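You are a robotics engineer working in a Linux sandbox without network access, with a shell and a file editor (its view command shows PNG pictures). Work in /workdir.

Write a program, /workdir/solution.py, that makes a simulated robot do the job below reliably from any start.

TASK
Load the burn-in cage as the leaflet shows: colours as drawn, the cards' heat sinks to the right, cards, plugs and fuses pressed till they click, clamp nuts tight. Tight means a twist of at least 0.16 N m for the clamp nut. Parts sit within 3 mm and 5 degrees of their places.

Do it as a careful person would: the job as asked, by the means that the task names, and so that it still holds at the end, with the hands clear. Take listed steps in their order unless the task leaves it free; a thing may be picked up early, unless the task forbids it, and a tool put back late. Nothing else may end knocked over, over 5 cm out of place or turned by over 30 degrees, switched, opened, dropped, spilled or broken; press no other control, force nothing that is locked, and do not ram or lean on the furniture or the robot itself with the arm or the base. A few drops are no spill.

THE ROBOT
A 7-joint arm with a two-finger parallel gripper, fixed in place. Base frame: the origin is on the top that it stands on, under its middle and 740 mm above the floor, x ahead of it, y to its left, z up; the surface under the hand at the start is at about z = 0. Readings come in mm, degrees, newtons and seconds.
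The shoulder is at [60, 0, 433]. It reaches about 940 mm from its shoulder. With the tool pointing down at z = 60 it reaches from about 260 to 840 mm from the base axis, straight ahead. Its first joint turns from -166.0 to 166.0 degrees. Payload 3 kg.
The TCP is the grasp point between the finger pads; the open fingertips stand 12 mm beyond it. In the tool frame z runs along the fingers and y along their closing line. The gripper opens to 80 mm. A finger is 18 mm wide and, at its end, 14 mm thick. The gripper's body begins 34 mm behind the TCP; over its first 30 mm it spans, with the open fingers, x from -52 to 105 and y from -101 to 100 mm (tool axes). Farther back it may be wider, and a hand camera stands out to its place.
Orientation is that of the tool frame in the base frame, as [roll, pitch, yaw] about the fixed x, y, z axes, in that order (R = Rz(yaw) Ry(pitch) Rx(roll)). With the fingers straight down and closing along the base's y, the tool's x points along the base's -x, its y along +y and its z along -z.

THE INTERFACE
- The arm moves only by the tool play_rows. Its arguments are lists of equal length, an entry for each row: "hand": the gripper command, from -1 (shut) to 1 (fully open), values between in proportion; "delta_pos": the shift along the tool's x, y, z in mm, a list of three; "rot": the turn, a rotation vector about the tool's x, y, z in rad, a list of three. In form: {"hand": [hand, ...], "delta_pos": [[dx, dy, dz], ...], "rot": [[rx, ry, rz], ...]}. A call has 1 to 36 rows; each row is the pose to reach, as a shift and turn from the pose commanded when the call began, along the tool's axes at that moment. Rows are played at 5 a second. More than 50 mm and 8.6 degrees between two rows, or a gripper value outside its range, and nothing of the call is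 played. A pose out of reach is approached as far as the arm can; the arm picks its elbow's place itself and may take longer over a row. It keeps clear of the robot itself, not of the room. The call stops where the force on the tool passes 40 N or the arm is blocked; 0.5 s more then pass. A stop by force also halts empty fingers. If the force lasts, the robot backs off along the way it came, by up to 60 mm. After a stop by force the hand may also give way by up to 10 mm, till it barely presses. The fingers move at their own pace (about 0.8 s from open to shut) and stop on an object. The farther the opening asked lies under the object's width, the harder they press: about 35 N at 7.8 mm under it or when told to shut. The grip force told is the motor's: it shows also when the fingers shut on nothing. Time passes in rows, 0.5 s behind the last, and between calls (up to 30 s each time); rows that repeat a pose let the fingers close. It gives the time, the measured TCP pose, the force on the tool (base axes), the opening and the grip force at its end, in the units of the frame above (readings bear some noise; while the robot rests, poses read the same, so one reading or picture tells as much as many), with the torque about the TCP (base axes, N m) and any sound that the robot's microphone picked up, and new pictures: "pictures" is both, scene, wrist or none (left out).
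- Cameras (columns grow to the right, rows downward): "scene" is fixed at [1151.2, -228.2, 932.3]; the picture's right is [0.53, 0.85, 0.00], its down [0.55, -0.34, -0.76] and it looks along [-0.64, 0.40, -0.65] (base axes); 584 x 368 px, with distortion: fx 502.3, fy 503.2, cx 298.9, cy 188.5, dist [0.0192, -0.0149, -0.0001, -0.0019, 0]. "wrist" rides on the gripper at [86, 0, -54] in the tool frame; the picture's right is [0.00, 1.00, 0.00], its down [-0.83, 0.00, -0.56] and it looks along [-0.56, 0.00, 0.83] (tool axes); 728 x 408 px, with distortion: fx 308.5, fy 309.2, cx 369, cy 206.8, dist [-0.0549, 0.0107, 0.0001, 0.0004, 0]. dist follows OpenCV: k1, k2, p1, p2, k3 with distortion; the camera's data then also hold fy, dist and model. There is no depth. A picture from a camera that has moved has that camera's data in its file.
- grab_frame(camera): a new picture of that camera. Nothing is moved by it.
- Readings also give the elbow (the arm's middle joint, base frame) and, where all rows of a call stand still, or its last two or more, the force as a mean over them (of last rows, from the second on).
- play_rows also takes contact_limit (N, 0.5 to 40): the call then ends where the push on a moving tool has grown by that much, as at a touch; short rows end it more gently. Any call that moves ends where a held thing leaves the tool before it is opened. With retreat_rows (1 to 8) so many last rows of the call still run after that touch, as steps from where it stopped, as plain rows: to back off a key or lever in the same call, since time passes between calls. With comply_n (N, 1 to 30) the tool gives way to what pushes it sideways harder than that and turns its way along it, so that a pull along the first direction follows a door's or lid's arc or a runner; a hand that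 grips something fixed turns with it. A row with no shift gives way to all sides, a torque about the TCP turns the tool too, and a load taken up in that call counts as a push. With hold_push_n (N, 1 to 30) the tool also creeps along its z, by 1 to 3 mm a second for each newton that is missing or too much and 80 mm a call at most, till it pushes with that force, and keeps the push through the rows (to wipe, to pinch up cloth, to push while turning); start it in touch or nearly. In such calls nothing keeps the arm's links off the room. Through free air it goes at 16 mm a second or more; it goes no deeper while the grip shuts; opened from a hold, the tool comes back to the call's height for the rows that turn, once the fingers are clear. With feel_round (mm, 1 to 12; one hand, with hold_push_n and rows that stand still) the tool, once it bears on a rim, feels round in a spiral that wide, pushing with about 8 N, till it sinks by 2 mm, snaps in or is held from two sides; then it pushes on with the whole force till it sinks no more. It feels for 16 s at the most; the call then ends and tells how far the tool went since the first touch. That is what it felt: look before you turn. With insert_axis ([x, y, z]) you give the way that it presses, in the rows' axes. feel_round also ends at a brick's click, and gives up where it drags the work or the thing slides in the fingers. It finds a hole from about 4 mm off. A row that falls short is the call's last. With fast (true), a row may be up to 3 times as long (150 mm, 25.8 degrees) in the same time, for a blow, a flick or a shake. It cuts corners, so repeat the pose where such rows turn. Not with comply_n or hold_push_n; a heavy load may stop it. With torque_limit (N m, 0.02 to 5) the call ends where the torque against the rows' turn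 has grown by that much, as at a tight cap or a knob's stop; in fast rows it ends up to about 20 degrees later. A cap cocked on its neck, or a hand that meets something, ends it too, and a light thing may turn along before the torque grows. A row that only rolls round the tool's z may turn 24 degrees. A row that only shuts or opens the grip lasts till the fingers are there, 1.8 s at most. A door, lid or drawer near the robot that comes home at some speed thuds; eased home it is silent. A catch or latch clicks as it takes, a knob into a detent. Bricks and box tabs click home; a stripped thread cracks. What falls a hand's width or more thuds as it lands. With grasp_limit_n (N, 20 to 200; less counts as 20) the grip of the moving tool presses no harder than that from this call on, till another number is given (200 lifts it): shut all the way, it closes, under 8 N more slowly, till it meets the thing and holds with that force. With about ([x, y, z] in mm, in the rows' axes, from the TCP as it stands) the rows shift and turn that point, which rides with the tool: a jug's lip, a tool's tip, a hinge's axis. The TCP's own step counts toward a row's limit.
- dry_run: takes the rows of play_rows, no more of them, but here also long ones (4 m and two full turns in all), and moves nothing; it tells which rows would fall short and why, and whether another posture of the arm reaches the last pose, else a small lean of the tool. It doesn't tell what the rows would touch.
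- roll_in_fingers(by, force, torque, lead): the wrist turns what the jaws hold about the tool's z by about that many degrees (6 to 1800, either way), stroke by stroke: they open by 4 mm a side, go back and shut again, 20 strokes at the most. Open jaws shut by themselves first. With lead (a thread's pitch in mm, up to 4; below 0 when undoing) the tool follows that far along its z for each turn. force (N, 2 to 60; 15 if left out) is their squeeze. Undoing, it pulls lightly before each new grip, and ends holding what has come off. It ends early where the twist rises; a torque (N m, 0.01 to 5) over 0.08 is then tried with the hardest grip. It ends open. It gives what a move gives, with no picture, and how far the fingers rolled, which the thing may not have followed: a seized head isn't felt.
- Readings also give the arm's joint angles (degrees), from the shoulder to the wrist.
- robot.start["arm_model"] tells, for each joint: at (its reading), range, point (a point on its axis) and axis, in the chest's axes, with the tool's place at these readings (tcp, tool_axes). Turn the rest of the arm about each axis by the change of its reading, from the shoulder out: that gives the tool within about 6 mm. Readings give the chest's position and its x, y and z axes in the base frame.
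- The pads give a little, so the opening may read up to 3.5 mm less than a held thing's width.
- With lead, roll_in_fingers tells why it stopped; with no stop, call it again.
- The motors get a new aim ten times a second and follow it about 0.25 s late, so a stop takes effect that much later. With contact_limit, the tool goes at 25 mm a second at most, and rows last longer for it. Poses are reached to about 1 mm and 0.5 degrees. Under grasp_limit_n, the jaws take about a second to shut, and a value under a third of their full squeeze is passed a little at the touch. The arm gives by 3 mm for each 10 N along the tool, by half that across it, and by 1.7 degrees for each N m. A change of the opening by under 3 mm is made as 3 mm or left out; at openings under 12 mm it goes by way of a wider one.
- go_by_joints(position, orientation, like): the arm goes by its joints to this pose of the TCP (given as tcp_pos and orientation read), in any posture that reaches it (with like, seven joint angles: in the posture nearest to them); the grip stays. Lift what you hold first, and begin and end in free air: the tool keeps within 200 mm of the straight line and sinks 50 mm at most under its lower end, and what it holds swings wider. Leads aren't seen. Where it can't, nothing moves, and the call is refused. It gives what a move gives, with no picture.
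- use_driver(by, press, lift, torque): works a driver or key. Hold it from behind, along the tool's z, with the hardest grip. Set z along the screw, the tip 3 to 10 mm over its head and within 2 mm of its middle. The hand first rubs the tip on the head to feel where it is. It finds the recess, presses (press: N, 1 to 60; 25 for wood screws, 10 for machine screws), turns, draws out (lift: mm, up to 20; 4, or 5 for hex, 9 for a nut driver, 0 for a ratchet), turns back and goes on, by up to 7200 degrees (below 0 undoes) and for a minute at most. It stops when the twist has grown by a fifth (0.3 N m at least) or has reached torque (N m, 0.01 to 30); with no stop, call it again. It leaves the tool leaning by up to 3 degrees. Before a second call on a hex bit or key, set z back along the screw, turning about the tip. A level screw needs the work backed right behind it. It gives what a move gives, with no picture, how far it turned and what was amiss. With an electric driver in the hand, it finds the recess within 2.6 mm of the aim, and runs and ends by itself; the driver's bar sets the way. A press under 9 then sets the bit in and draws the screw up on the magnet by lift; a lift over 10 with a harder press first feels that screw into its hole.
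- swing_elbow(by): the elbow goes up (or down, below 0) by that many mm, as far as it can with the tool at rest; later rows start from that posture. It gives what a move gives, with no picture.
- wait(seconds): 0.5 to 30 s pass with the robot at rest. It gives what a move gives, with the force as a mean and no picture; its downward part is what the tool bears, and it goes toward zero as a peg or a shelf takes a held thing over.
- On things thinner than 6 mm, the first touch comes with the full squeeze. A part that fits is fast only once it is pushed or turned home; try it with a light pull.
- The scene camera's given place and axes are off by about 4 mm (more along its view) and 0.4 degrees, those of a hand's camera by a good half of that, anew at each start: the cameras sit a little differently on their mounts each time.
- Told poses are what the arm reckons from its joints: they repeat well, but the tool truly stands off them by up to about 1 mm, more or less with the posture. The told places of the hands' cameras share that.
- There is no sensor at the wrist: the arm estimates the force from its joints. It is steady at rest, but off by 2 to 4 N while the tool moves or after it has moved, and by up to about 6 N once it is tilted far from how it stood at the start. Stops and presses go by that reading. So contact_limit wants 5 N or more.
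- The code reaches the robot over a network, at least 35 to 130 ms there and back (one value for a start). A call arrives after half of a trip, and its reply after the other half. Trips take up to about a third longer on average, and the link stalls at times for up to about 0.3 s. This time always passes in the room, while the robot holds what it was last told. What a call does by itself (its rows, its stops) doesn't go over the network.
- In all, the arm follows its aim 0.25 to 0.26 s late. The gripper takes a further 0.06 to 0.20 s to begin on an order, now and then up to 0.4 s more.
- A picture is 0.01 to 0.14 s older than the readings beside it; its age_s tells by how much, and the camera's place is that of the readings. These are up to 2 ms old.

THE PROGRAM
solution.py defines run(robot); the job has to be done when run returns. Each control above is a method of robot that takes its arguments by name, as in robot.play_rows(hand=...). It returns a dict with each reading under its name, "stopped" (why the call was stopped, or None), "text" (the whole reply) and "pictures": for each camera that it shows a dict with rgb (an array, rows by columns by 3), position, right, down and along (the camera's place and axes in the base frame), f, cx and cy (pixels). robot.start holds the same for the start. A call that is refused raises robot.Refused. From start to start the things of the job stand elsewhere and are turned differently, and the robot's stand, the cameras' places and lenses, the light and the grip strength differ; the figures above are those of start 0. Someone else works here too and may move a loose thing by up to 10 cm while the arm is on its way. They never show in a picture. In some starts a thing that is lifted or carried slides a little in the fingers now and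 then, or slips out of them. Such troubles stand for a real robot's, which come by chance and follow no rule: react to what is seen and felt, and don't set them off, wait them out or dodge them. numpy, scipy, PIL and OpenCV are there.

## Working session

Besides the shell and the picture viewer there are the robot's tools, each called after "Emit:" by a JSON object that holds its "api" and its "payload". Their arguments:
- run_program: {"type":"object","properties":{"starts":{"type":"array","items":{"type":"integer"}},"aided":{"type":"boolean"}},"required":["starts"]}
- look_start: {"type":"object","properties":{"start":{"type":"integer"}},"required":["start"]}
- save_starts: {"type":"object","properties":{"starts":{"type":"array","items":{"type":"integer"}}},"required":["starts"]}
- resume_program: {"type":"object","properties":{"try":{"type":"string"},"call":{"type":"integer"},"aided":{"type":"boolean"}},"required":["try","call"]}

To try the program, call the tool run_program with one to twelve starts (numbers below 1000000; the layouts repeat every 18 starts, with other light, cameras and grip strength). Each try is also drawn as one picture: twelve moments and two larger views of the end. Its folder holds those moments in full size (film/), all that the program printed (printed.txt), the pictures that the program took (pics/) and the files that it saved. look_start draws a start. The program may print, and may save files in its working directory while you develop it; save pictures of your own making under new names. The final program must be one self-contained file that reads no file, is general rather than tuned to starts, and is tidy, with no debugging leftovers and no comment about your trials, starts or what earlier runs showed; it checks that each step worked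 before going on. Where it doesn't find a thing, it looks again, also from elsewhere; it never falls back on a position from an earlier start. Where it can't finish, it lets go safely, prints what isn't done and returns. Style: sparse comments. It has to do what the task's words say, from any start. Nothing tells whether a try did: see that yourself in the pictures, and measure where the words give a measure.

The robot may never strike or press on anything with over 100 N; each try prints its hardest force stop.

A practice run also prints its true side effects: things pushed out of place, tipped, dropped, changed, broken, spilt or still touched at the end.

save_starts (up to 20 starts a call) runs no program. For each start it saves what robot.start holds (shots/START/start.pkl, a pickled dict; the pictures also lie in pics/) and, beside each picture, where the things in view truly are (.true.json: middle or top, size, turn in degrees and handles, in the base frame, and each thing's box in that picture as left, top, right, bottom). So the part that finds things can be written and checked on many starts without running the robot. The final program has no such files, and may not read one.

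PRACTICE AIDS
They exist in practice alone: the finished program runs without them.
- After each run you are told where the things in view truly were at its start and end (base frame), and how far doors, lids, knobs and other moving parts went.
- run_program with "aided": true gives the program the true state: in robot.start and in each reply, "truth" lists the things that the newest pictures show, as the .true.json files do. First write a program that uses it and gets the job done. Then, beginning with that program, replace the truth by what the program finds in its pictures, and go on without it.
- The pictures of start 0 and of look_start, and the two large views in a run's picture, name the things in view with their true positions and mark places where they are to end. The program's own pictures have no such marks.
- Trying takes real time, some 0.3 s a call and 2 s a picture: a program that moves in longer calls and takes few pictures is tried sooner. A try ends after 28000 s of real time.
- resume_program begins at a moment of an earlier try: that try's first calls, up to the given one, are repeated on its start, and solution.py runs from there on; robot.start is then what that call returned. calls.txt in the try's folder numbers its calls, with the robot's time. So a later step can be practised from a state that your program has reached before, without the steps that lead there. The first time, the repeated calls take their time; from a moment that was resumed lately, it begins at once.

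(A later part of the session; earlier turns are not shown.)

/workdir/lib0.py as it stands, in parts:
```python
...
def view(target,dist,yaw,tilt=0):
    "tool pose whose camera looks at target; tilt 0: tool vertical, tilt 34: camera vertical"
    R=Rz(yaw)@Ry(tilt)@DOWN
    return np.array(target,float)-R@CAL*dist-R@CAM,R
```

View /workdir/v/a.png

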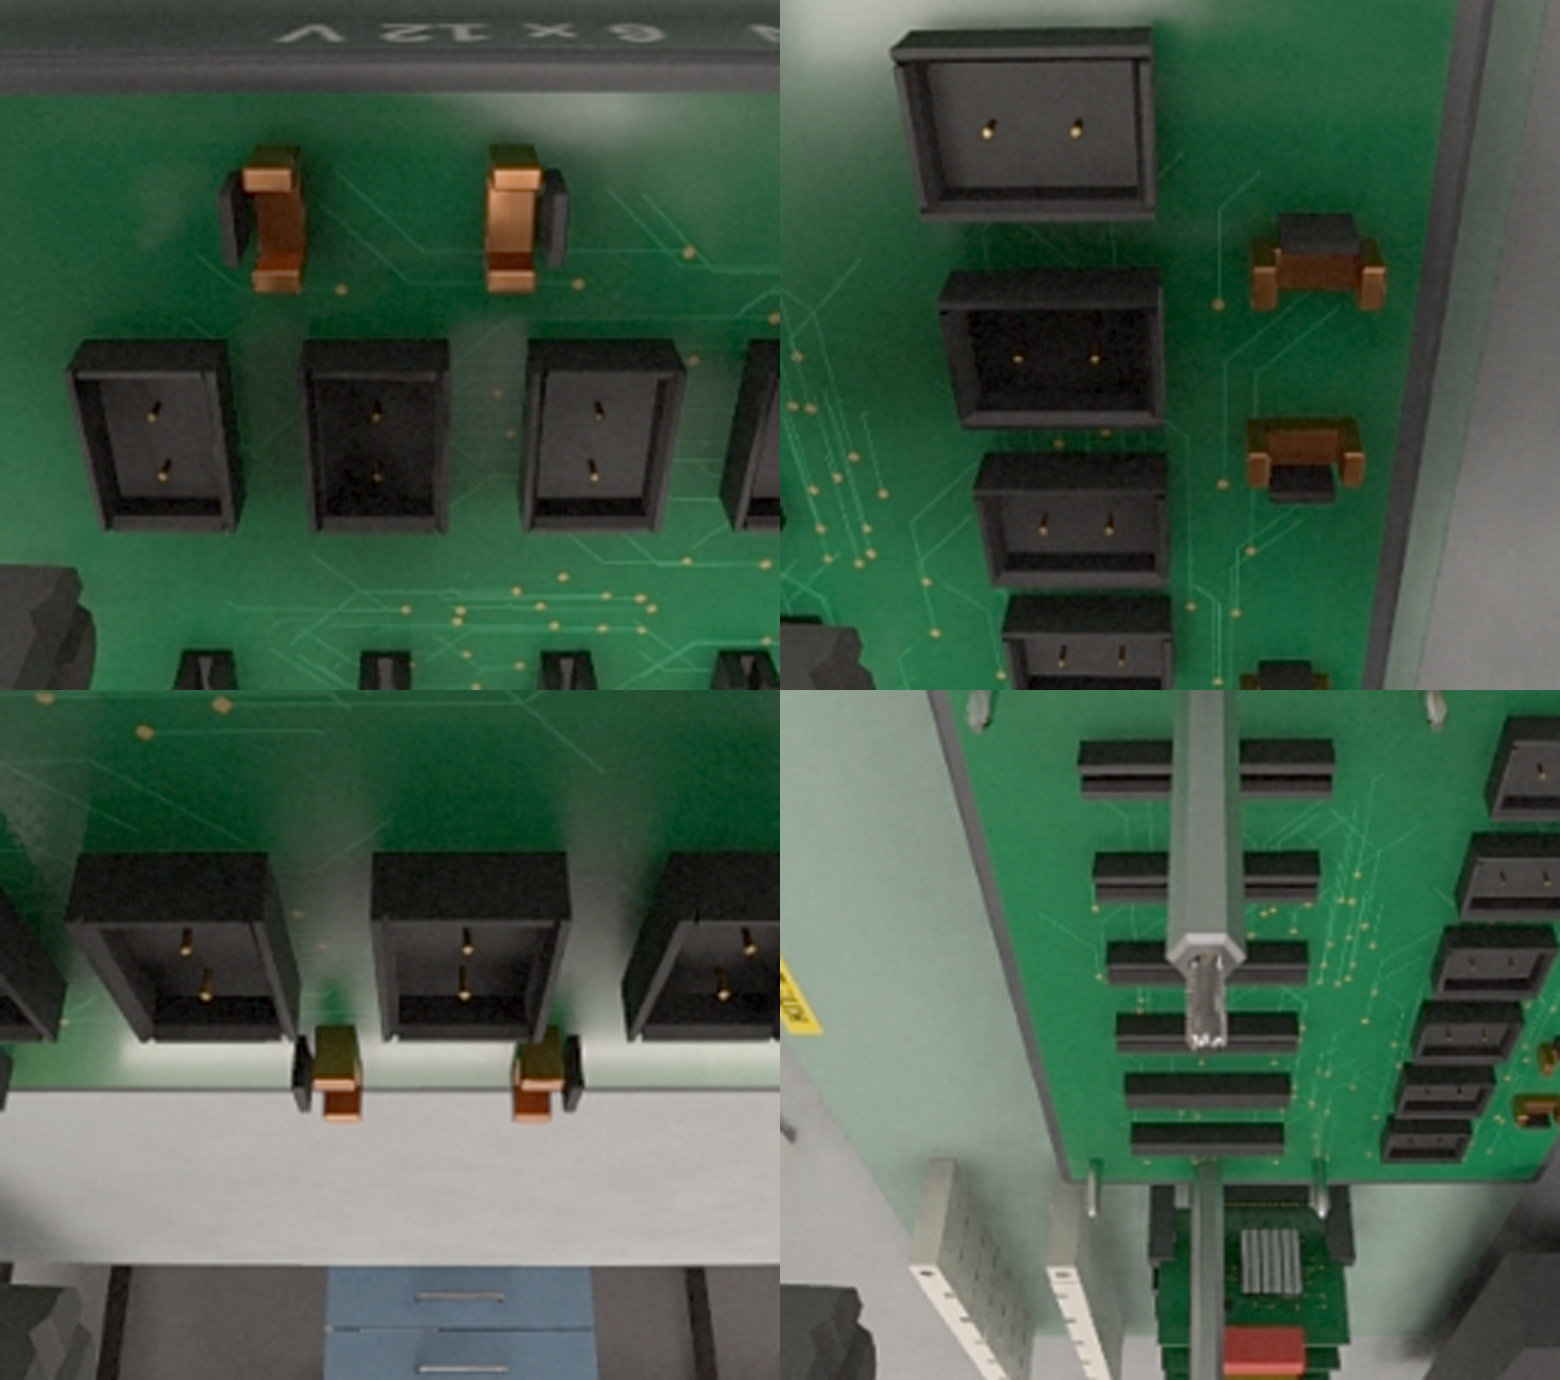

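View /workdir/v/b.png

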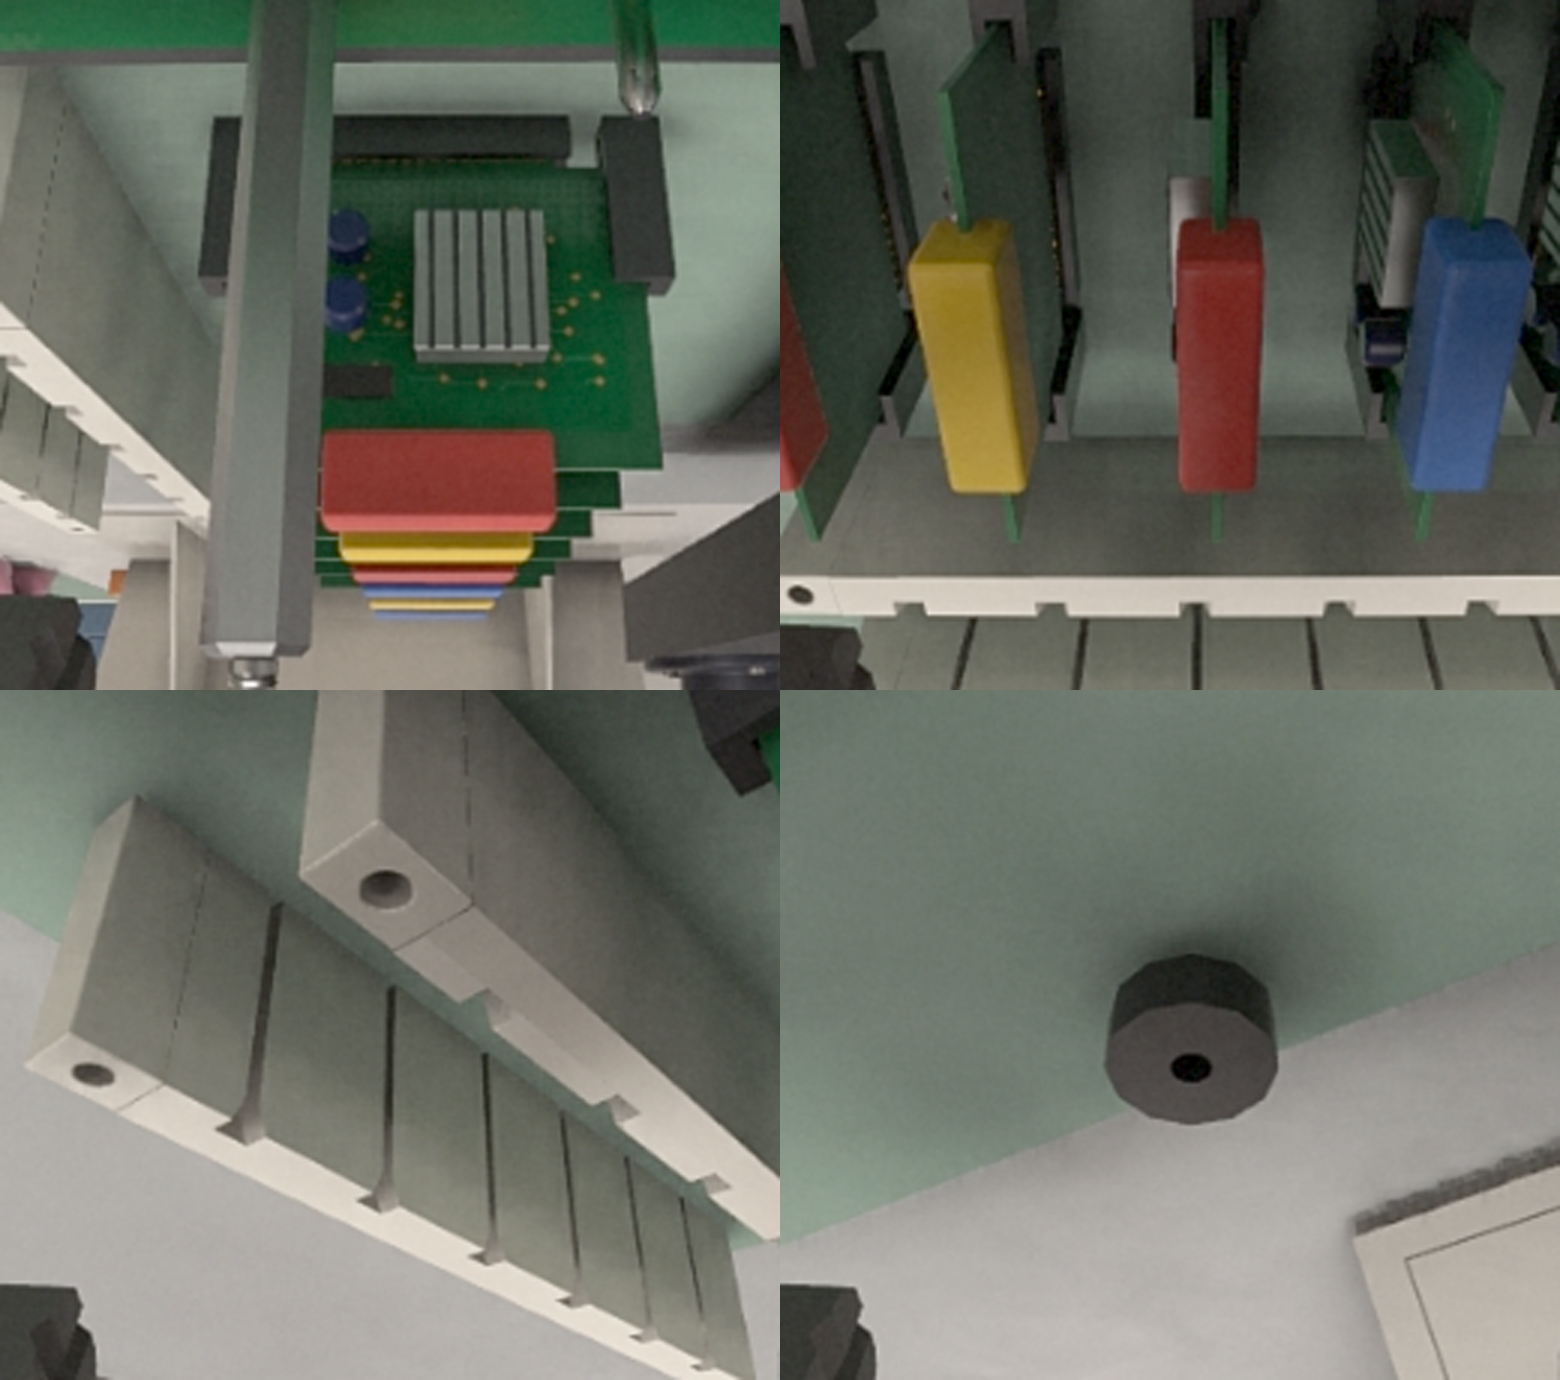

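```bash
cd /workdir; mkdir -p src; cat > src/a_geometry.py <<'E'
"""Loads the burn-in cage as its leaflet shows: guides, cards, plugs, fuses, bar, nuts.

Lengths are in mm, angles in degrees. Poses are 4 x 4 matrices. The kit frame lies on the
table under the middle of the cage's board: x to the right, y toward the leaflet, z up.
"""
import itertools

import cv2
import numpy as np
from scipy.spatial.transform import Rotation

X, Y, Z = np.eye(3)


# ---------------------------------------------------------------- poses

def shift(x=0.0, y=0.0, z=0.0):
    T = np.eye(4)
    T[:3, 3] = x, y, z
    return T


def twist(vector):
    """A turn given as a rotation vector in degrees."""
    T = np.eye(4)
    T[:3, :3] = cv2.Rodrigues(np.radians(np.asarray(vector, float)))[0]
    return T


def turn(axis, degrees):
    return twist(axis * degrees)


def nudge(six):
    return shift(*six[:3]) @ twist(six[3:6])


def inverse(T):
    out = np.eye(4)
    out[:3, :3] = T[:3, :3].T
    out[:3, 3] = -T[:3, :3].T @ T[:3, 3]
    return out


def apply(T, points):
    return np.asarray(points, float) @ T[:3, :3].T + T[:3, 3]


def rotation_of(T):
    return np.degrees(Rotation.from_matrix(T[:3, :3]).as_rotvec())


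def heading(vector):
    return float(np.degrees(np.arctan2(vector[1], vector[0])))


def wrap(angle, period=360.0):
    return (angle + period / 2) % period - period / 2


def unit(v):
    return v / (np.linalg.norm(v, axis=-1, keepdims=True) + 1e-12)


def norm(v):
    return float(np.linalg.norm(v))


def gap(A, B):
    """Distance and angle between two poses."""
    return norm(A[:3, 3] - B[:3, 3]), norm(rotation_of(inverse(A) @ B))


def blend(A, B, t):
    T = A @ twist(rotation_of(inverse(A) @ B) * t)
    T[:3, 3] = A[:3, 3] + (B[:3, 3] - A[:3, 3]) * t
    return T


def tool_pose(reading):
    T = shift(*reading["tcp_pos"])
    T[:3, :3] = Rotation.from_euler("xyz", reading["orientation"], degrees=True).as_matrix()
    return T


def hand_down(point, yaw, lean=0.0):
    """Fingers down, the camera looking toward yaw; a lean above 0 lowers the camera's side."""
    return shift(*point) @ turn(Z, yaw) @ turn(Y, 180.0 - lean)


E
cat > src/b_vision.py <<'E'
# ---------------------------------------------------------------- pictures and model fitting

class View:
    """A picture with its camera's pose in the frame that the caller works in."""

    def __init__(self, picture, pose, tool=None, opening=80.0):
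        self.rgb = picture["rgb"].astype(np.float32)
        self.pose, self.tool, self.opening = pose, tool, opening
        self.focal = np.array([picture["f"], picture.get("fy", picture["f"])], float)
        self.centre = np.array([picture["cx"], picture["cy"]], float)
        self.dist = np.array(picture.get("dist", np.zeros(5)), float)
        self.size = np.array(self.rgb.shape[1::-1])
        self.maps = {}
        self.free = np.ones(self.rgb.shape[:2], np.uint8)
        if tool is not None:
            self.hide_fingers()

    @staticmethod
    def told_pose(picture):
        u, _, v = np.linalg.svd(np.array([picture[k] for k in ("right", "down", "along")], float).T)
        T = shift(*picture["position"])
        T[:3, :3] = u @ v
        return T

    def hide_fingers(self):
        half = self.opening / 2
        pad = [(x, half + y, z) for x in (-10, 10) for y in (-1, 15.5) for z in (-8, 13)]
        shank = [(x, half + y, z) for x in (-12, 12) for y, z in ((8, -7), (16, -7), (12, -35), (28, -22), (28, -35))]
        for part, side in itertools.product((pad, shank), (1, -1)):
            uv = self.project(apply(self.tool, np.array(part) * (1, side, 1)))
            cv2.fillConvexPoly(self.free, cv2.convexHull(np.round(uv).astype(np.int32)), 0)

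    def project(self, points, pose=None):
        pose = self.pose if pose is None else pose
        q = (np.asarray(points, float) - pose[:3, 3]) @ pose[:3, :3]
        x, y = (np.clip(q[..., k] / np.maximum(q[..., 2], 1.0), -2.5, 2.5) for k in (0, 1))
        k1, k2, p1, p2, k3 = self.dist
        r2 = x * x + y * y
        g = 1 + r2 * (k1 + r2 * (k2 + r2 * k3))
        u = x * g + 2 * p1 * x * y + p2 * (r2 + 2 * x * x)
        v = y * g + p1 * (r2 + 2 * y * y) + 2 * p2 * x * y
        return np.stack([u, v], -1) * self.focal + self.centre

    def on_plane(self, uv, z):
        """Where the rays of these pixels meet the level z."""
        K = np.array([[self.focal[0], 0, self.centre[0]], [0, self.focal[1], self.centre[1]], [0, 0, 1]])
        flat = cv2.undistortPoints(np.asarray(uv, float).reshape(-1, 1, 2), K, self.dist).reshape(-1, 2)
        rays = np.c_[flat, np.ones(len(flat))] @ self.pose[:3, :3].T
        return self.pose[:3, 3] + rays * (z - self.pose[2, 3]) / np.minimum(rays[:, 2:], -1e-3)

    def shows(self, uv, margin=3):
        inside = np.all((uv >= margin) & (uv <= self.size - 1 - margin), -1)
        ij = np.clip(np.round(uv), 0, self.size - 1).astype(int)
        return inside & (self.free[ij[..., 1], ij[..., 0]] > 0)

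    def map(self, name):
        """A grey picture in which things of this kind stand out bright."""
        if name not in self.maps:
            self.maps[name] = np.ascontiguousarray(self.rgb @ np.array(CONTRASTS[name], np.float32))
        return self.maps[name]


CONTRASTS = {
    "dark": (0.6, -1.0, 0.0), "green": (-0.9, 1.0, 0.0), "hole": (-0.2, -0.2, -0.2), "light": (0.4, 0.0, 0.3),
    "red": (0.8, -0.9, 0.0), "yellow": (0.45, 0.35, -0.9), "blue": (-0.45, -0.45, 0.9),
}


def sample(image, uv):
    uv = np.asarray(uv, np.float32)
    grid = uv.reshape(-1, uv.shape[-2], 2)
    out = cv2.remap(image, grid, None, cv2.INTER_LINEAR, borderMode=cv2.BORDER_REPLICATE)
    return out.reshape(uv.shape[:-1] + image.shape[2:])


def rectangle(x, y, half_x, half_y):
    return [(x - half_x, y - half_y), (x + half_x, y - half_y), (x + half_x, y + half_y), (x - half_x, y + half_y)]


def circle(x, y, radius, sides=12):
    return [(x + radius * np.cos(a), y + radius * np.sin(a)) for a in np.arange(sides) * 2 * np.pi / sides]


class Shape:
    """Convex prisms whose faces carry the name of the contrast that they show in."""

    def __init__(self):
        self.corners = np.zeros((0, 3))
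        self.faces, self.tints, self.edges, self.solids = [], [], [], []

    def add(self, outline, z0, z1, top=None, sides=None, bottom=None, solid=True, pose=np.eye(4)):
        n, c, f = len(outline), len(self.corners), len(self.faces)
        points = [(x, y, z) for z in (z0, z1) for x, y in outline]
        self.corners = np.vstack([self.corners, apply(pose, points)])
        for i in range(n):
            j = (i + 1) % n
            self.faces.append((c + i, c + j, c + n + j))
            self.edges += [(c + i, c + j, f + i, f + n + 1), (c + n + i, c + n + j, f + i, f + n),
                           (c + j, c + n + j, f + i, f + j)]
        self.faces += [(c + n, c + n + 1, c + n + 2), (c + 2, c + 1, c)]
        self.tints += [sides] * n + [top, bottom]
        if solid:
            self.solids.append(slice(f, f + n + 2))
        return self

    def planes(self, corners):
        a, b, c = corners[np.array(self.faces).T]
        normals = unit(np.cross(b - a, c - a))
        return normals, np.sum(normals * a, 1)

    def hides(self, corners, points, eye):
        normals, offsets = self.planes(corners)
        hidden = np.zeros(len(points), bool)
        for part in self.solids:
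            depth = offsets[part] - 0.15 - points @ normals[part].T
            rate = (eye - points) @ normals[part].T
            t = depth / np.where(np.abs(rate) < 1e-9, 1e-9, rate)
            enter = np.where(rate < 0, t, 0).max(1).clip(0)
            hidden |= enter < np.where(rate >= 0, t, 1).min(1).clip(None, 1)
        return hidden

    def outline(self, corners, view, eye_pose, spacing):
        """Points on the borders of the tinted faces that face the camera."""
        eye = eye_pose[:3, 3]
        normals, offsets = self.planes(corners)
        facing = normals @ eye - offsets > 0
        pixels = view.project(corners, eye_pose)
        found = []
        for i, j, f, g in self.edges:
            for a, b in ((f, g), (g, f)):
                if facing[a] and self.tints[a] and not (facing[b] and self.tints[b] == self.tints[a]):
                    count = int(np.clip(norm(pixels[i] - pixels[j]) / spacing, 1, 40))
                    out = unit(normals[b] - normals[a] * (normals[a] @ normals[b]))
                    found += [(i, j, t, out, self.tints[a]) for t in (np.arange(count) + 1) / (count + 1)]
        return [np.array(column) for column in zip(*found)]


class Edges:
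    """The model's border points in one view, matched with the picture's edges."""

    def __init__(self, shape, corners, view, eye_pose, reach, blockers=(), spacing=4.0):
        self.view, self.expected, self.count = view, 0, 0
        found = shape.outline(corners, view, eye_pose, spacing)
        if not found:
            return
        self.i, self.j, self.t, out, tint = found
        points = self.points(corners)
        uv = view.project(points, eye_pose)
        along = unit(view.project(points + 0.3 * unit(corners[self.j] - corners[self.i]), eye_pose) - uv)
        normal = along[:, ::-1] * (1, -1)
        normal *= np.sign(np.sum(normal * (view.project(points + 0.3 * out, eye_pose) - uv), 1))[:, None]
        seen = view.shows(uv + 2 * normal) & view.shows(uv - 2 * normal)
        for other, its_corners in [(shape, corners), *blockers]:
            seen &= ~other.hides(its_corners, points, eye_pose[:3, 3])
        steps = np.arange(-reach - 1.5, reach + 1.6, 0.5)
        lines = uv[:, None] + steps[:, None] * normal[:, None]
        profile = np.zeros(lines.shape[:2], np.float32)
        for name in set(tint):
            mine = tint == name
            profile[mine] = sum(sample(view.map(name), lines[mine] + s * along[mine, None]) for s in (-1, 0, 1)) / 3
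        fall = profile[:, :-4] - profile[:, 4:]
        steps, rows = steps[2:-2], np.arange(len(uv))
        peaks = (fall[:, 1:-1] >= fall[:, :-2]) & (fall[:, 1:-1] > fall[:, 2:])
        best = np.argmax(peaks * fall[:, 1:-1] / (1 + (steps[1:-1] / reach) ** 2), 1) + 1
        a, b, c = (fall[rows, best + k] for k in (-1, 0, 1))
        offset = steps[best] + 0.25 * np.clip((a - c) / np.minimum(a - 2 * b + c, -1e-6), -1, 1)
        keep = seen & peaks[rows, best - 1] & (b > 4)
        self.expected, self.count = int(seen.sum()), int(keep.sum())
        self.i, self.j, self.t, self.normal = self.i[keep], self.j[keep], self.t[keep], normal[keep]
        self.target = (uv + offset[:, None] * normal)[keep]
        self.weight = np.clip(b[keep] / 18, 0, 1)

    def points(self, corners):
        return corners[self.i] + self.t[:, None] * (corners[self.j] - corners[self.i])

    def misses(self, corners, eye_pose):
        return np.sum((self.view.project(self.points(corners), eye_pose) - self.target) * self.normal, 1)


def fit(shape, views, state, spread, reaches, blockers=()):
    """Fits numbers x, which are about 0 within spread, to the views' edges.

    state(x) gives the shape's corners and the views' camera poses. Returns x and the share of
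    the model's visible border that lies on an edge.
    """
    spread = np.asarray(spread, float)
    x, share = np.zeros(len(spread)), 0.0
    for reach in reaches:
        corners, eyes = state(x)
        matches = [Edges(shape, corners, v, eye, reach, blockers) for v, eye in zip(views, eyes)]
        if sum(m.count for m in matches) < 8:
            return x, 0.0

        def misses(x):
            corners, eyes = state(x)
            return np.concatenate([m.misses(corners, eye) for m, eye in zip(matches, eyes) if m.count])

        strength = np.concatenate([m.weight for m in matches if m.count])
        r = misses(x)
        J = np.stack([(misses(x + 0.01 * e) - r) / 0.01 for e in np.eye(len(x))], 1)
        step = np.zeros(len(x))
        for scale in np.geomspace(reach, max(0.15 * reach, 0.5), 5):
            w = strength / (1 + ((r + J @ step) / scale) ** 2) ** 2 / max(1.0, scale)
            step = -np.linalg.solve((J.T * w) @ J + np.diag(spread ** -2), (J.T * w) @ r + x / spread ** 2)
        x = x + step
        share = float(np.sum(np.abs(r + J @ step) < 1.0) / max(sum(m.expected for m in matches), 1))
    return x, share


E
cat > dev.py <<'E'
import glob, pickle, json, sys, time
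for _f in sorted(glob.glob('/workdir/src/*.py')): exec(compile(open(_f).read(),_f,'exec'))
def load(run, frame=np.eye(4), corr=np.zeros(6)):
    out=[]
    for r in pickle.load(open(glob.glob(f'/workdir/runs/{run}*/log.pkl')[0],'rb')):
        tool=tool_pose(dict(tcp_pos=r['tcp'],orientation=r['ori']))
        out.append(View(r['pic'],inverse(frame)@View.told_pose(r['pic'])@nudge(corr),inverse(frame)@tool,r['opening']))
    return out
def draw(view,items,scale=2,crop=None,gamma=.75,wire=False):
    im=(255*(view.rgb[...,::-1]/255.)**gamma).astype(np.uint8)
    o=np.zeros(2)
    if crop is not None:
        if len(crop)==2: 
            c=np.round(view.project(np.array(crop[0],float))).astype(int); h=crop[1]
            c=np.clip(c,h,view.size-h); crop=(c[0]-h,c[1]-h,c[0]+h,c[1]+h)
        im=im[crop[1]:crop[3],crop[0]:crop[2]]; o=np.array(crop[:2])
    im=cv2.resize(im,None,fx=scale,fy=scale,interpolation=cv2.INTER_CUBIC)
    for shape,c in items:
        if c.shape==(4,4): c=apply(c,shape.corners)
        if wire:
            P=np.concatenate([np.linspace(c[i],c[j],int(2+norm(c[i]-c[j])*1.0)) for i,j,_,_ in shape.edges])
        else:
            f=shape.outline(c,view,view.pose,2.)
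            if not f: continue
            P=c[f[0]]+f[2][:,None]*(c[f[1]]-c[f[0]])
        P=P[~shape.hides(c,P,view.pose[:3,3])]
        for p in (view.project(P)-o+.5)*scale-.5: cv2.circle(im,tuple(np.round(p*4).astype(int)),3,(255,0,255),-1,cv2.LINE_AA,2)
    return im
def tile(ims,cols,out='v/a.png'):
    h=max(i.shape[0] for i in ims); w=max(i.shape[1] for i in ims); rows=(len(ims)+cols-1)//cols
    M=np.zeros((rows*h,cols*w,3),np.uint8)
    for k,i in enumerate(ims): M[k//cols*h:k//cols*h+i.shape[0],k%cols*w:k%cols*w+i.shape[1]]=i
    cv2.imwrite('/workdir/'+out,M)
def tri(obs):
    A=np.zeros((3,3)); b=np.zeros(3)
    for v,uv in obs:
        d=unit(v.on_plane([uv],v.pose[2,3]-100)[0]-v.pose[:3,3]); M=np.eye(3)-np.outer(d,d); A+=M; b+=M@v.pose[:3,3]
    P=np.linalg.solve(A,b)
    return P.round(1),[np.round(v.project(P)-uv,1) for v,uv in obs]
np.set_printoptions(suppress=True,precision=2,linewidth=180)
E
cat > m1.py <<'E'
from dev import *
V=load('005',shift(250,285,0))[:14]
V=[v for k,v in enumerate(V) if k!=10]
names='bx by bz px py pz sy sx2 sy2 sz cy cx2 cy2 cz pitch'.split()
g0=np.array([123,93,30,120,90,31,-40,10.5,14.5,41,38,4,27,39,30.])
def board(g):
    bx,by,bz,px,py,pz,sy,sx2,sy2,sz,cy,cx2,cy2,cz,pitch=g
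    s=Shape().add(rectangle(0,0,bx,by),8,bz).add(rectangle(0,0,px,py),bz-2,pz,top='green')
    for k in range(6):
        x=(k-2.5)*pitch
        s.add(rectangle(x,sy,sx2,sy2),pz,sz,'dark','dark').add(rectangle(x,cy,cx2,cy2),pz,cz,'dark','dark')
    for x in(-106,106): s.add(circle(x,38,7,6),pz,130)
    return s
S=board(g0); c0=S.corners; D=[(board(g0+e).corners-c0) for e in np.eye(len(g0))]
def state(x):
    c=c0+sum(d*v for d,v in zip(D,x[9:]))
    return apply(shift(x[6],x[7],0)@turn(Z,x[8]),c),[v.pose@nudge(x[:6]) for v in V]
t=time.time()
x,sh=fit(S,V,state,[2,2,2,.3,.3,.3,3,3,1]+[3]*len(g0),[14,10,8,6,4,3,2,2])
print(x[:9],sh,time.time()-t); print({n:round(float(v),2) for n,v in zip(names,g0+x[9:])})
c,eyes=state(x)
for v,e in zip(V,eyes): v.pose=e
for v in V:
    y,sh=fit(S,[v],lambda y:(apply(nudge(y),c),[v.pose]),[2,2,2,.01,.01,1],[3,2,2]); print(y,round(sh,2))
tile([draw(V[k],[(S,c)],1.2) for k in (0,3,7,9)],2)
E
python3 m1.py
```

```text
[-1.6   1.9  -1.46 -0.1  -0.35 -0.04  3.71  1.81  0.06] 0.9178176795580111 1.276827096939087
{'bx': 123.0, 'by': 93.0, 'bz': 30.0, 'px': 120.01, 'py': 89.95, 'pz': 34.48, 'sy': -39.92, 'sx2': 10.37, 'sy2': 14.41, 'sz': 43.27, 'cy': 37.03, 'cx2': 4.51, 'cy2': 26.85, 'cz': 43.31, 'pitch': 31.99}
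[ 0.16  0.26 -0.04  0.    0.   -0.04] 0.99
[-0.04  0.34  0.16  0.    0.    0.  ] 0.97
[-0.16  0.02 -0.29 -0.    0.   -0.03] 0.98
[ 0.05 -0.34 -0.17  0.    0.    0.02] 0.96
[-0.04  0.2   0.12 -0.    0.    0.01] 0.95
[ 0.1   0.05  0.08 -0.    0.    0.01] 0.98
[ 0.11  0.   -0.21 -0.    0.   -0.04] 0.95
[ 0.   -0.03 -0.06 -0.    0.   -0.05] 0.98
[ 0.04  0.16  0.09 -0.    0.    0.03] 0.94
[-0.04 -0.09  0.15 -0.    0.   -0.02] 0.89
[ 0.31  0.41  0.46 -0.    0.01  0.01] 0.87
[ 0.36  0.04 -0.19 -0.    0.    0.06] 0.85
[ 0.05 -0.03  0.1  -0.    0.    0.07] 0.94
```

View /workdir/v/a.png

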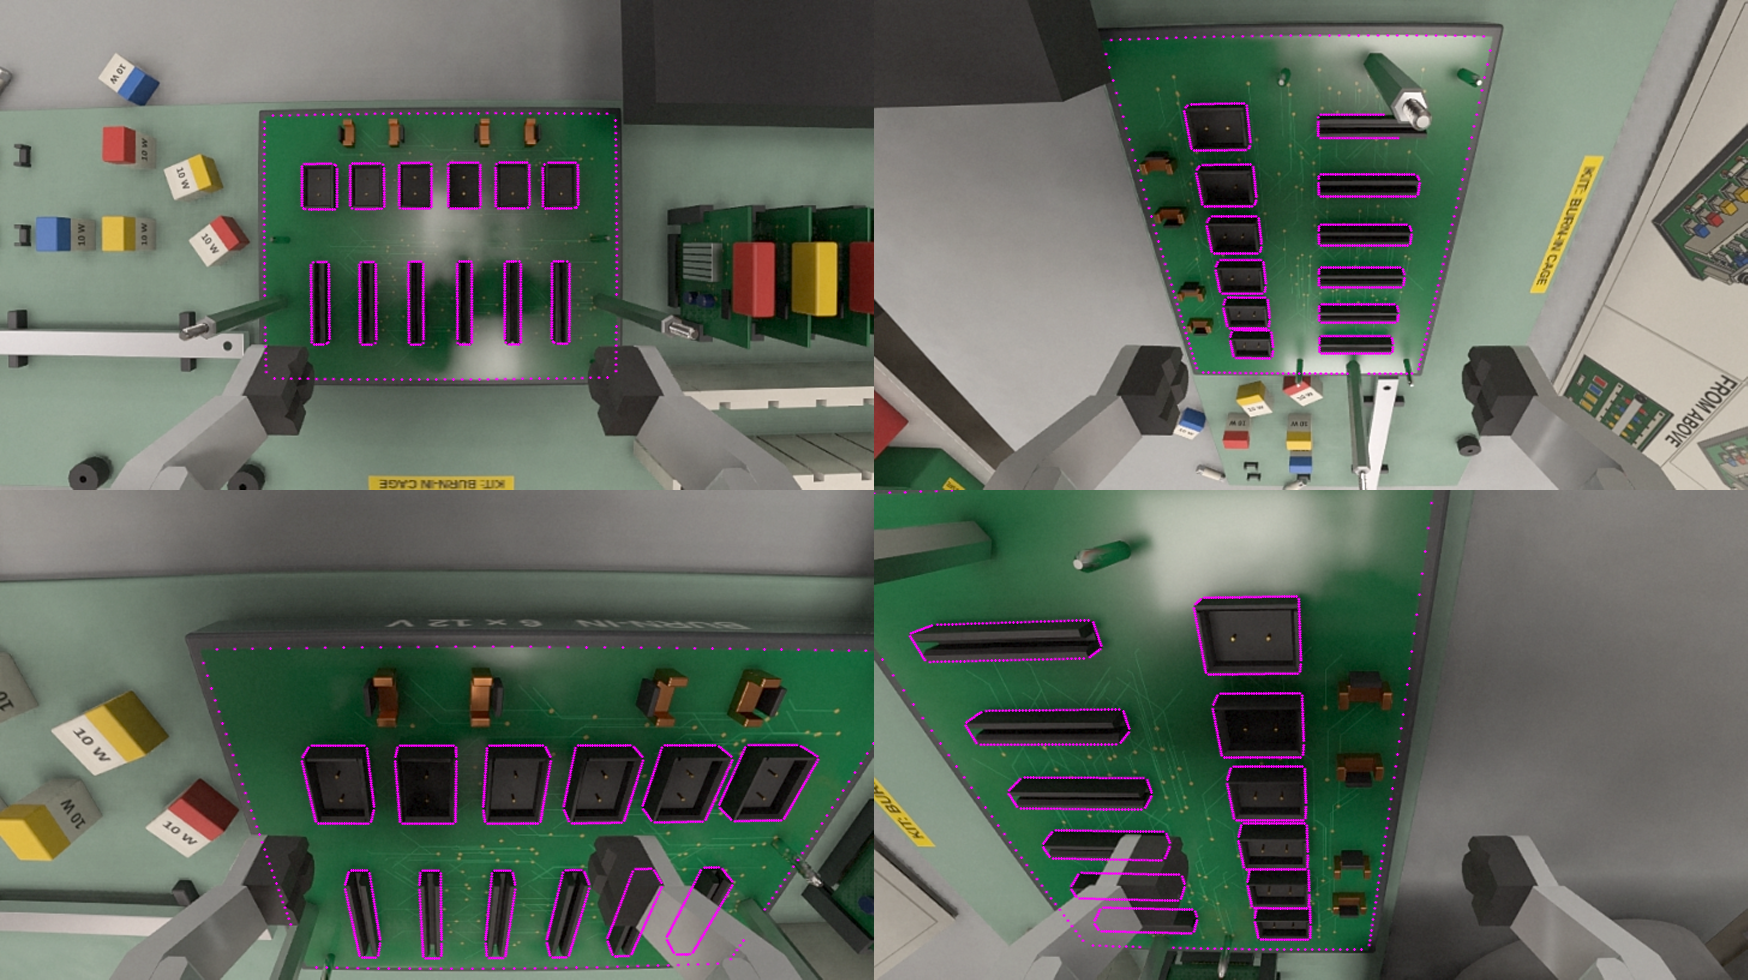

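```bash
cd /workdir; cat > m2.py <<'E'
from dev import *
corr=np.array([-1.6,1.9,-1.46,-.1,-.35,-.04]); K=shift(253.71,286.81,0)
V=load('005',K,corr); W=load('003',K,corr)
def shapefit(build,g,views,reaches=(8,6,4,3,2,2),spread=3):
    names=list(g); g0=np.array(list(g.values()),float)
    S=build(*g0); c0=S.corners; D=[(build(*(g0+e*.1)).corners-c0)*10 for e in np.eye(len(g0))]
    st=lambda x:(c0+sum(d*v for d,v in zip(D,x)),[v.pose for v in views])
    x,sh=fit(S,views,st,[spread]*len(g0),reaches)
    print({n:round(float(v),2) for n,v in zip(names,g0+x)},round(sh,2))
    return S,st(x)[0]
if __name__=='__main__':
    ims=[]
    def handles(x,y,hx,hy,z0,z1,p):
        s=Shape()
        for k,c in enumerate(['blue','yellow','blue','red','yellow','red']): s.add(rectangle(x+p*k,y,hx,hy),z0,z1,c,c)
        return s
    vs=[V[14],V[15],W[15],W[17],W[5]]
    m=shapefit(handles,dict(x=-353,y=18,hx=6,hy=20,z0=76,z1=90,p=36),vs); ims+=[draw(v,[m],2,((-200,18,70),130)) for v in vs[:2]]
    def guides(x,y,y2,hx,hy,z,d,r):
        s=Shape()
        for yy in (y,y2):
            s.add(rectangle(x,yy,hx,hy),8,z,'light')
            for e in(-1,1): s.add(circle(x+e*d,yy,r),z-1,z,'hole',solid=False)
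        return s
    vs=[V[18],V[15],W[15],W[17],W[16],W[7]]
    m=shapefit(guides,dict(x=-257,y=96,y2=152,hx=112,hy=6,z=58,d=104,r=3),vs); ims+=[draw(v,[m],2,((-170,120,58),130)) for v in vs[:1]]
    def bar(x,y,hx,hy,z,d,r):
        s=Shape().add(rectangle(x,y,hx,hy),16,z,'light')
        for e in(-1,1): s.add(circle(x+e*d,y,r),z-1,z,'hole',solid=False)
        return s
    vs=[V[23],V[24],V[25],W[12],W[13],W[14],V[0]]
    m=shapefit(bar,dict(x=261,y=70,hx=120,hy=9,z=24,d=110,r=3),vs); ims+=[draw(v,[m],2,((170,70,24),130)) for v in vs[2:3]]
    def nut(x,y,r,z0,z1,rh):
        return Shape().add(circle(x,y,r,24),z0,z1,'dark','dark').add(circle(x,y,rh),z1-1,z1,'hole',solid=False)
    vs=[V[19],W[3],W[14],V[0],V[25]]
    m=shapefit(nut,dict(x=268,y=173,r=12,z0=8,z1=20,rh=2.5),vs); ims+=[draw(v,[m],4,((268,173,15),65)) for v in vs[:1]]
    def plug(x,y,hx,hy,z0,z1):
        return Shape().add(rectangle(x,y,hx,hy),z0,z1,'yellow','yellow')
    vs=[V[20],W[12],W[14],V[25],V[0],V[24]]
    m=shapefit(plug,dict(x=226,y=-10,hx=8,hy=12,z0=28,z1=38),vs); ims+=[draw(v,[m],4,((226,-10,25),65)) for v in vs[:1]]
    tile(ims,3)
    def T(n,*o): print(n,*tri([(v,np.array([a,b])/2-.25) for v,a,b in o]))
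    T('post top L',(W[5],1170,420),(W[7],783,1300-816),(W[15],242,319),(W[17],347,1100-816))
    T('post sh L',(W[5],1135,419),(W[7],779,1240-816),(W[15],282,323),(W[17],393,1067-816))
    T('pin FL',(W[5],1025,311),(W[7],587,1100-816),(W[9],1153,517),(W[15],378,243),(W[17],637,869-816))
    T('pin BL',(W[5],1027,527),(W[7],945,1103-816),(W[15],378,447))
    T('stand',(W[7],150,1197-816),(W[15],310,10)); T('stand2',(W[7],269,1115-816),(W[15],362,62),(W[9],1341,319))
    T('leaf BL',(W[1],1126,25),(W[4],1166,1011-816),(W[7],1410,897-816),(W[17],295,1255-816))
    T('leaf BR',(W[2],477,917-816),(W[3],442,275),(W[1],85,114),(W[14],1166,1284-816))
    T('mat FR',(W[13],616,517),(W[14],235,1498-816),(W[12],605,1535-816))
    T('mat BR',(W[14],931,1507-816),(W[12],1276,1527-816),(W[3],37,124))
    T('draw1',(W[1],219,126),(W[2],633,931-816),(W[3],616,291),(W[4],147,1115-816))
    T('draw2',(W[1],427,103),(W[2],865,913-816),(W[3],883,272),(W[4],380,1094-816))
    T('draw3',(W[1],419,271),(W[2],877,1085-816),(W[3],910,469),(W[4],340,1288-816))
    T('draw4',(W[1],207,289),(W[2],635,1100-816),(W[3],608,486),(W[4],81,1302-816))
    print(W[15].on_plane(np.array([[1024,668],[1020,70],[1325,5],[1247,62],[1418,100],[1422,700]])/2,8),W[15].on_plane(np.array([[1325,5],[310,10]])/2,100))
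E
python3 m2.py
```

```text
{'x': -353.67, 'y': 17.76, 'hx': 5.61, 'hy': 19.47, 'z0': 77.09, 'z1': 92.24, 'p': 36.01} 0.84
{'x': -257.82, 'y': 96.09, 'y2': 152.21, 'hx': 112.02, 'hy': 6.09, 'z': 59.87, 'd': 104.21, 'r': 3.0} 0.92
{'x': 260.04, 'y': 70.2, 'hx': 119.6, 'hy': 8.86, 'z': 26.03, 'd': 107.9, 'r': 3.51} 0.86
{'x': 269.43, 'y': 173.29, 'r': 11.85, 'z0': 13.71, 'z1': 23.67, 'rh': 2.89} 0.96
{'x': 224.87, 'y': -10.06, 'hx': 7.76, 'hy': 11.7, 'z0': 29.66, 'z1': 40.03} 0.77
post top L [-107.9   37.3  130.3] [array([-1.2,  0.2]), array([1.2, 0.4]), array([-0.2, -1. ]), array([0.9, 1.9])]
post sh L [-108.    37.1  115.7] [array([-0.5,  0.1]), array([-0.2, -2.1]), array([-1.8,  0.1]), array([1.4, 1. ])]
pin FL [-104.    -4.7   55. ] [array([ 0.5, -0.5]), array([0.6, 0.8]), array([-1.4, -0.1]), array([ 0.2, -0.2]), array([0.4, 1.1])]
pin BL [-104.1   79.4   55.6] [array([-0.1, -0.2]), array([ 0.6, -0.4]), array([-0.2, -0.1])]
stand [-108.2  -70.6  104.5] [array([ 0.1, -0.3]), array([-0.2, -0.1])]
stand2 [-107.4  -71.3   71.3] [array([-0.4,  2.5]), array([ 1.8, -0. ]), array([-1.2,  1.1])]
leaf BL [-145.2  217.4    4.8] [array([-1.7, -0.3]), array([ 0.7, -0.6]), array([0.5, 0. ]), array([0.3, 1. ])]
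leaf BR [273.8 244.9   6.8] [array([0.7, 0.2]), array([ 0.7, -0.3]), array([0.7, 0.5]), array([-1.3,  1.8])]
mat FR [ 390.7 -109.3    8.9] [array([0.1, 0.2]), array([ 0.1, -0.5]), array([-0.1,  0.3])]
mat BR [387.5 189.5  10. ] [array([-0.4, -0.9]), array([0.4, 0.4]), array([-0.8,  0.3])]
draw1 [210.2 247.1  16.3] [array([0.4, 0.4]), array([-0.1,  0.3]), array([ 0.1, -0.4]), array([-0.4, -0.3])]
draw2 [119.8 240.4  16.7] [array([-0.2,  0.3]), array([0.3, 0.6]), array([-0.3, -0.3]), array([ 0.2, -0.6])]
draw3 [117.7 274.1  76.2] [array([0.1, 0.6]), array([-0. ,  0.3]), array([ 0. , -0.5]), array([-0.1, -0.6])]
draw4 [207.9 281.2  75.9] [array([0.1, 0.3]), array([-0. ,  0.1]), array([ 0.1, -0.3]), array([-0.1, -0.3])]
[[-391.46  191.02    8.  ]
 [-390.67 -100.65    8.  ]
 [-548.35 -137.8     8.  ]
 [-506.44 -107.49    8.  ]
 [-596.12  -90.42    8.  ]
 [-598.64  212.68    8.  ]] [[-456.66  -74.6   100.  ]
 [-105.26  -73.38  100.  ]]
```

View /workdir/v/a.png

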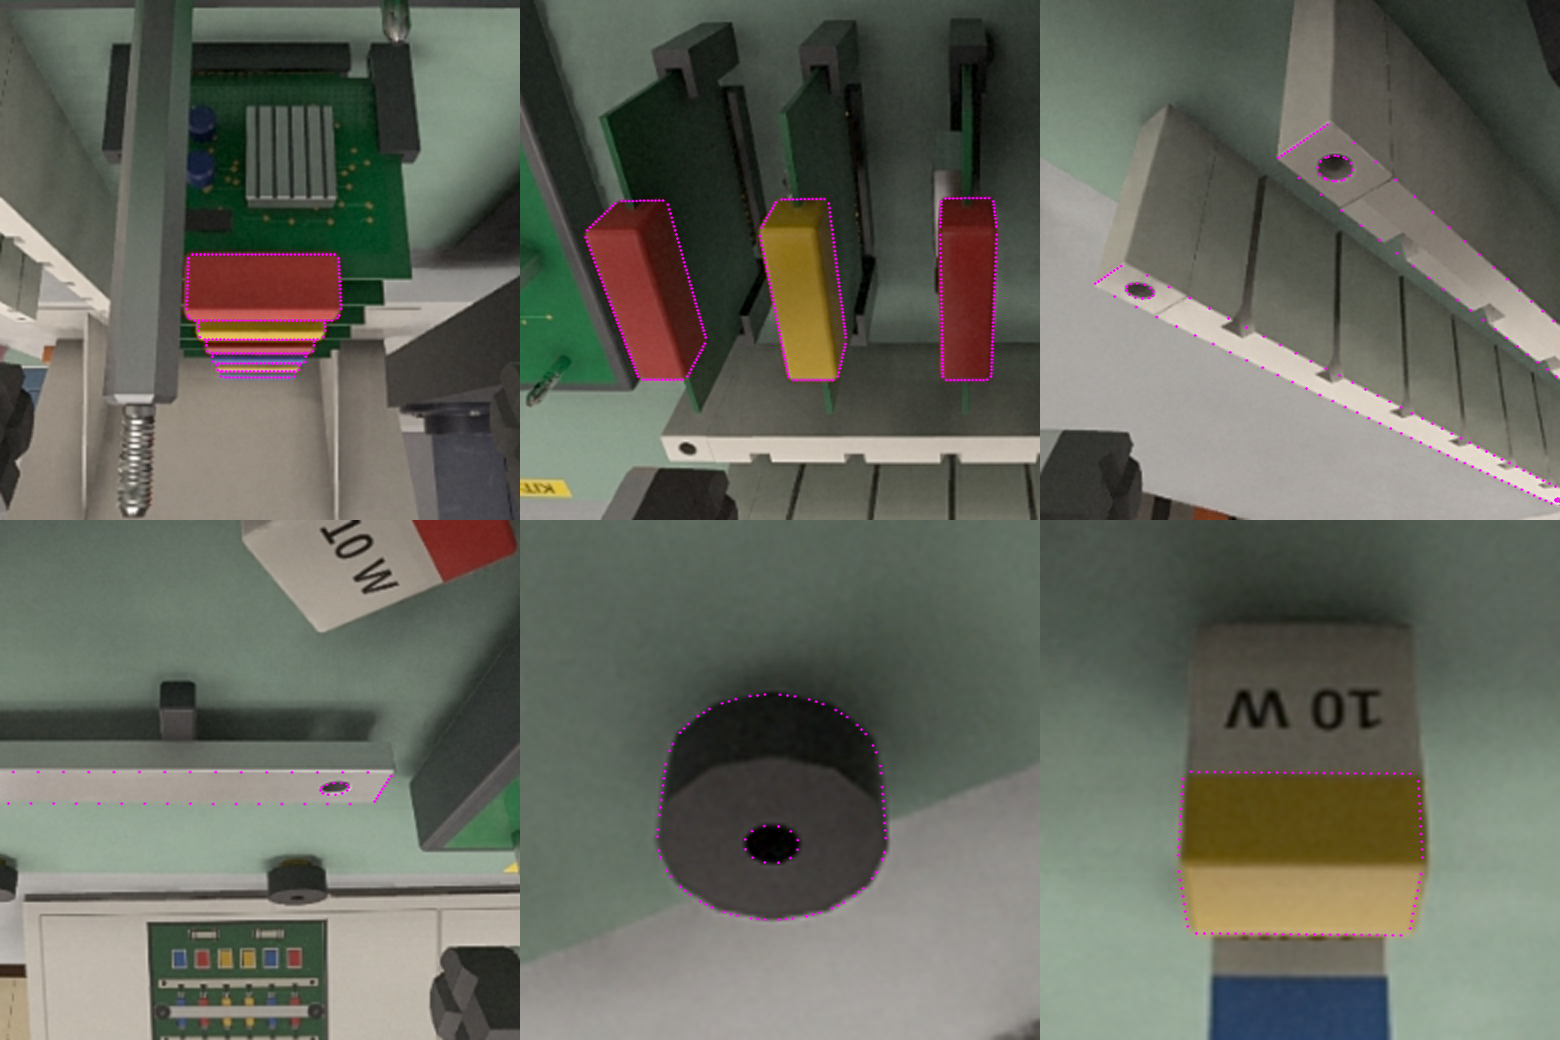

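```bash
cd /workdir; cat > m3.py <<'E'
from dev import *
from m2 import shapefit
def pads(x,yi,yo,z0,z1,xb=-9,half=40):
    s=Shape()
    for e in(-1,1): s.add(rectangle((x+xb)/2,e*(half+(yi+yo)/2),(x-xb)/2,(yo-yi)/2),z0,z1,'dark','dark','dark')
    return s
ims=[]
for s in (0,1,3,5,9,14):
    d=pickle.load(open(f'shots/{s}/start.pkl','rb')); tool=tool_pose(d)
    v=View(d['pictures']['wrist'],inverse(tool)@View.told_pose(d['pictures']['wrist']))
    print(s,v.pose[:3,3],rotation_of(v.pose))
    ims.append(draw(v,[],5,(180,275,280,375),gamma=.6))
tile(ims,3)
E
python3 m3.py
```

```text
0 [ 86.6   0.5 -56.1] [-26.66 -26.81  87.12]
1 [ 86.4   -0.05 -56.4 ] [-26.96 -26.78  87.07]
3 [ 86.1    0.55 -56.1 ] [-26.8  -26.85  87.12]
5 [ 85.9    1.15 -56.4 ] [-26.88 -26.88  87.06]
9 [ 86.5    0.   -55.75] [-26.74 -26.87  87.11]
14 [ 85.    0.7 -56.1] [-26.77 -26.83  87.04]
```

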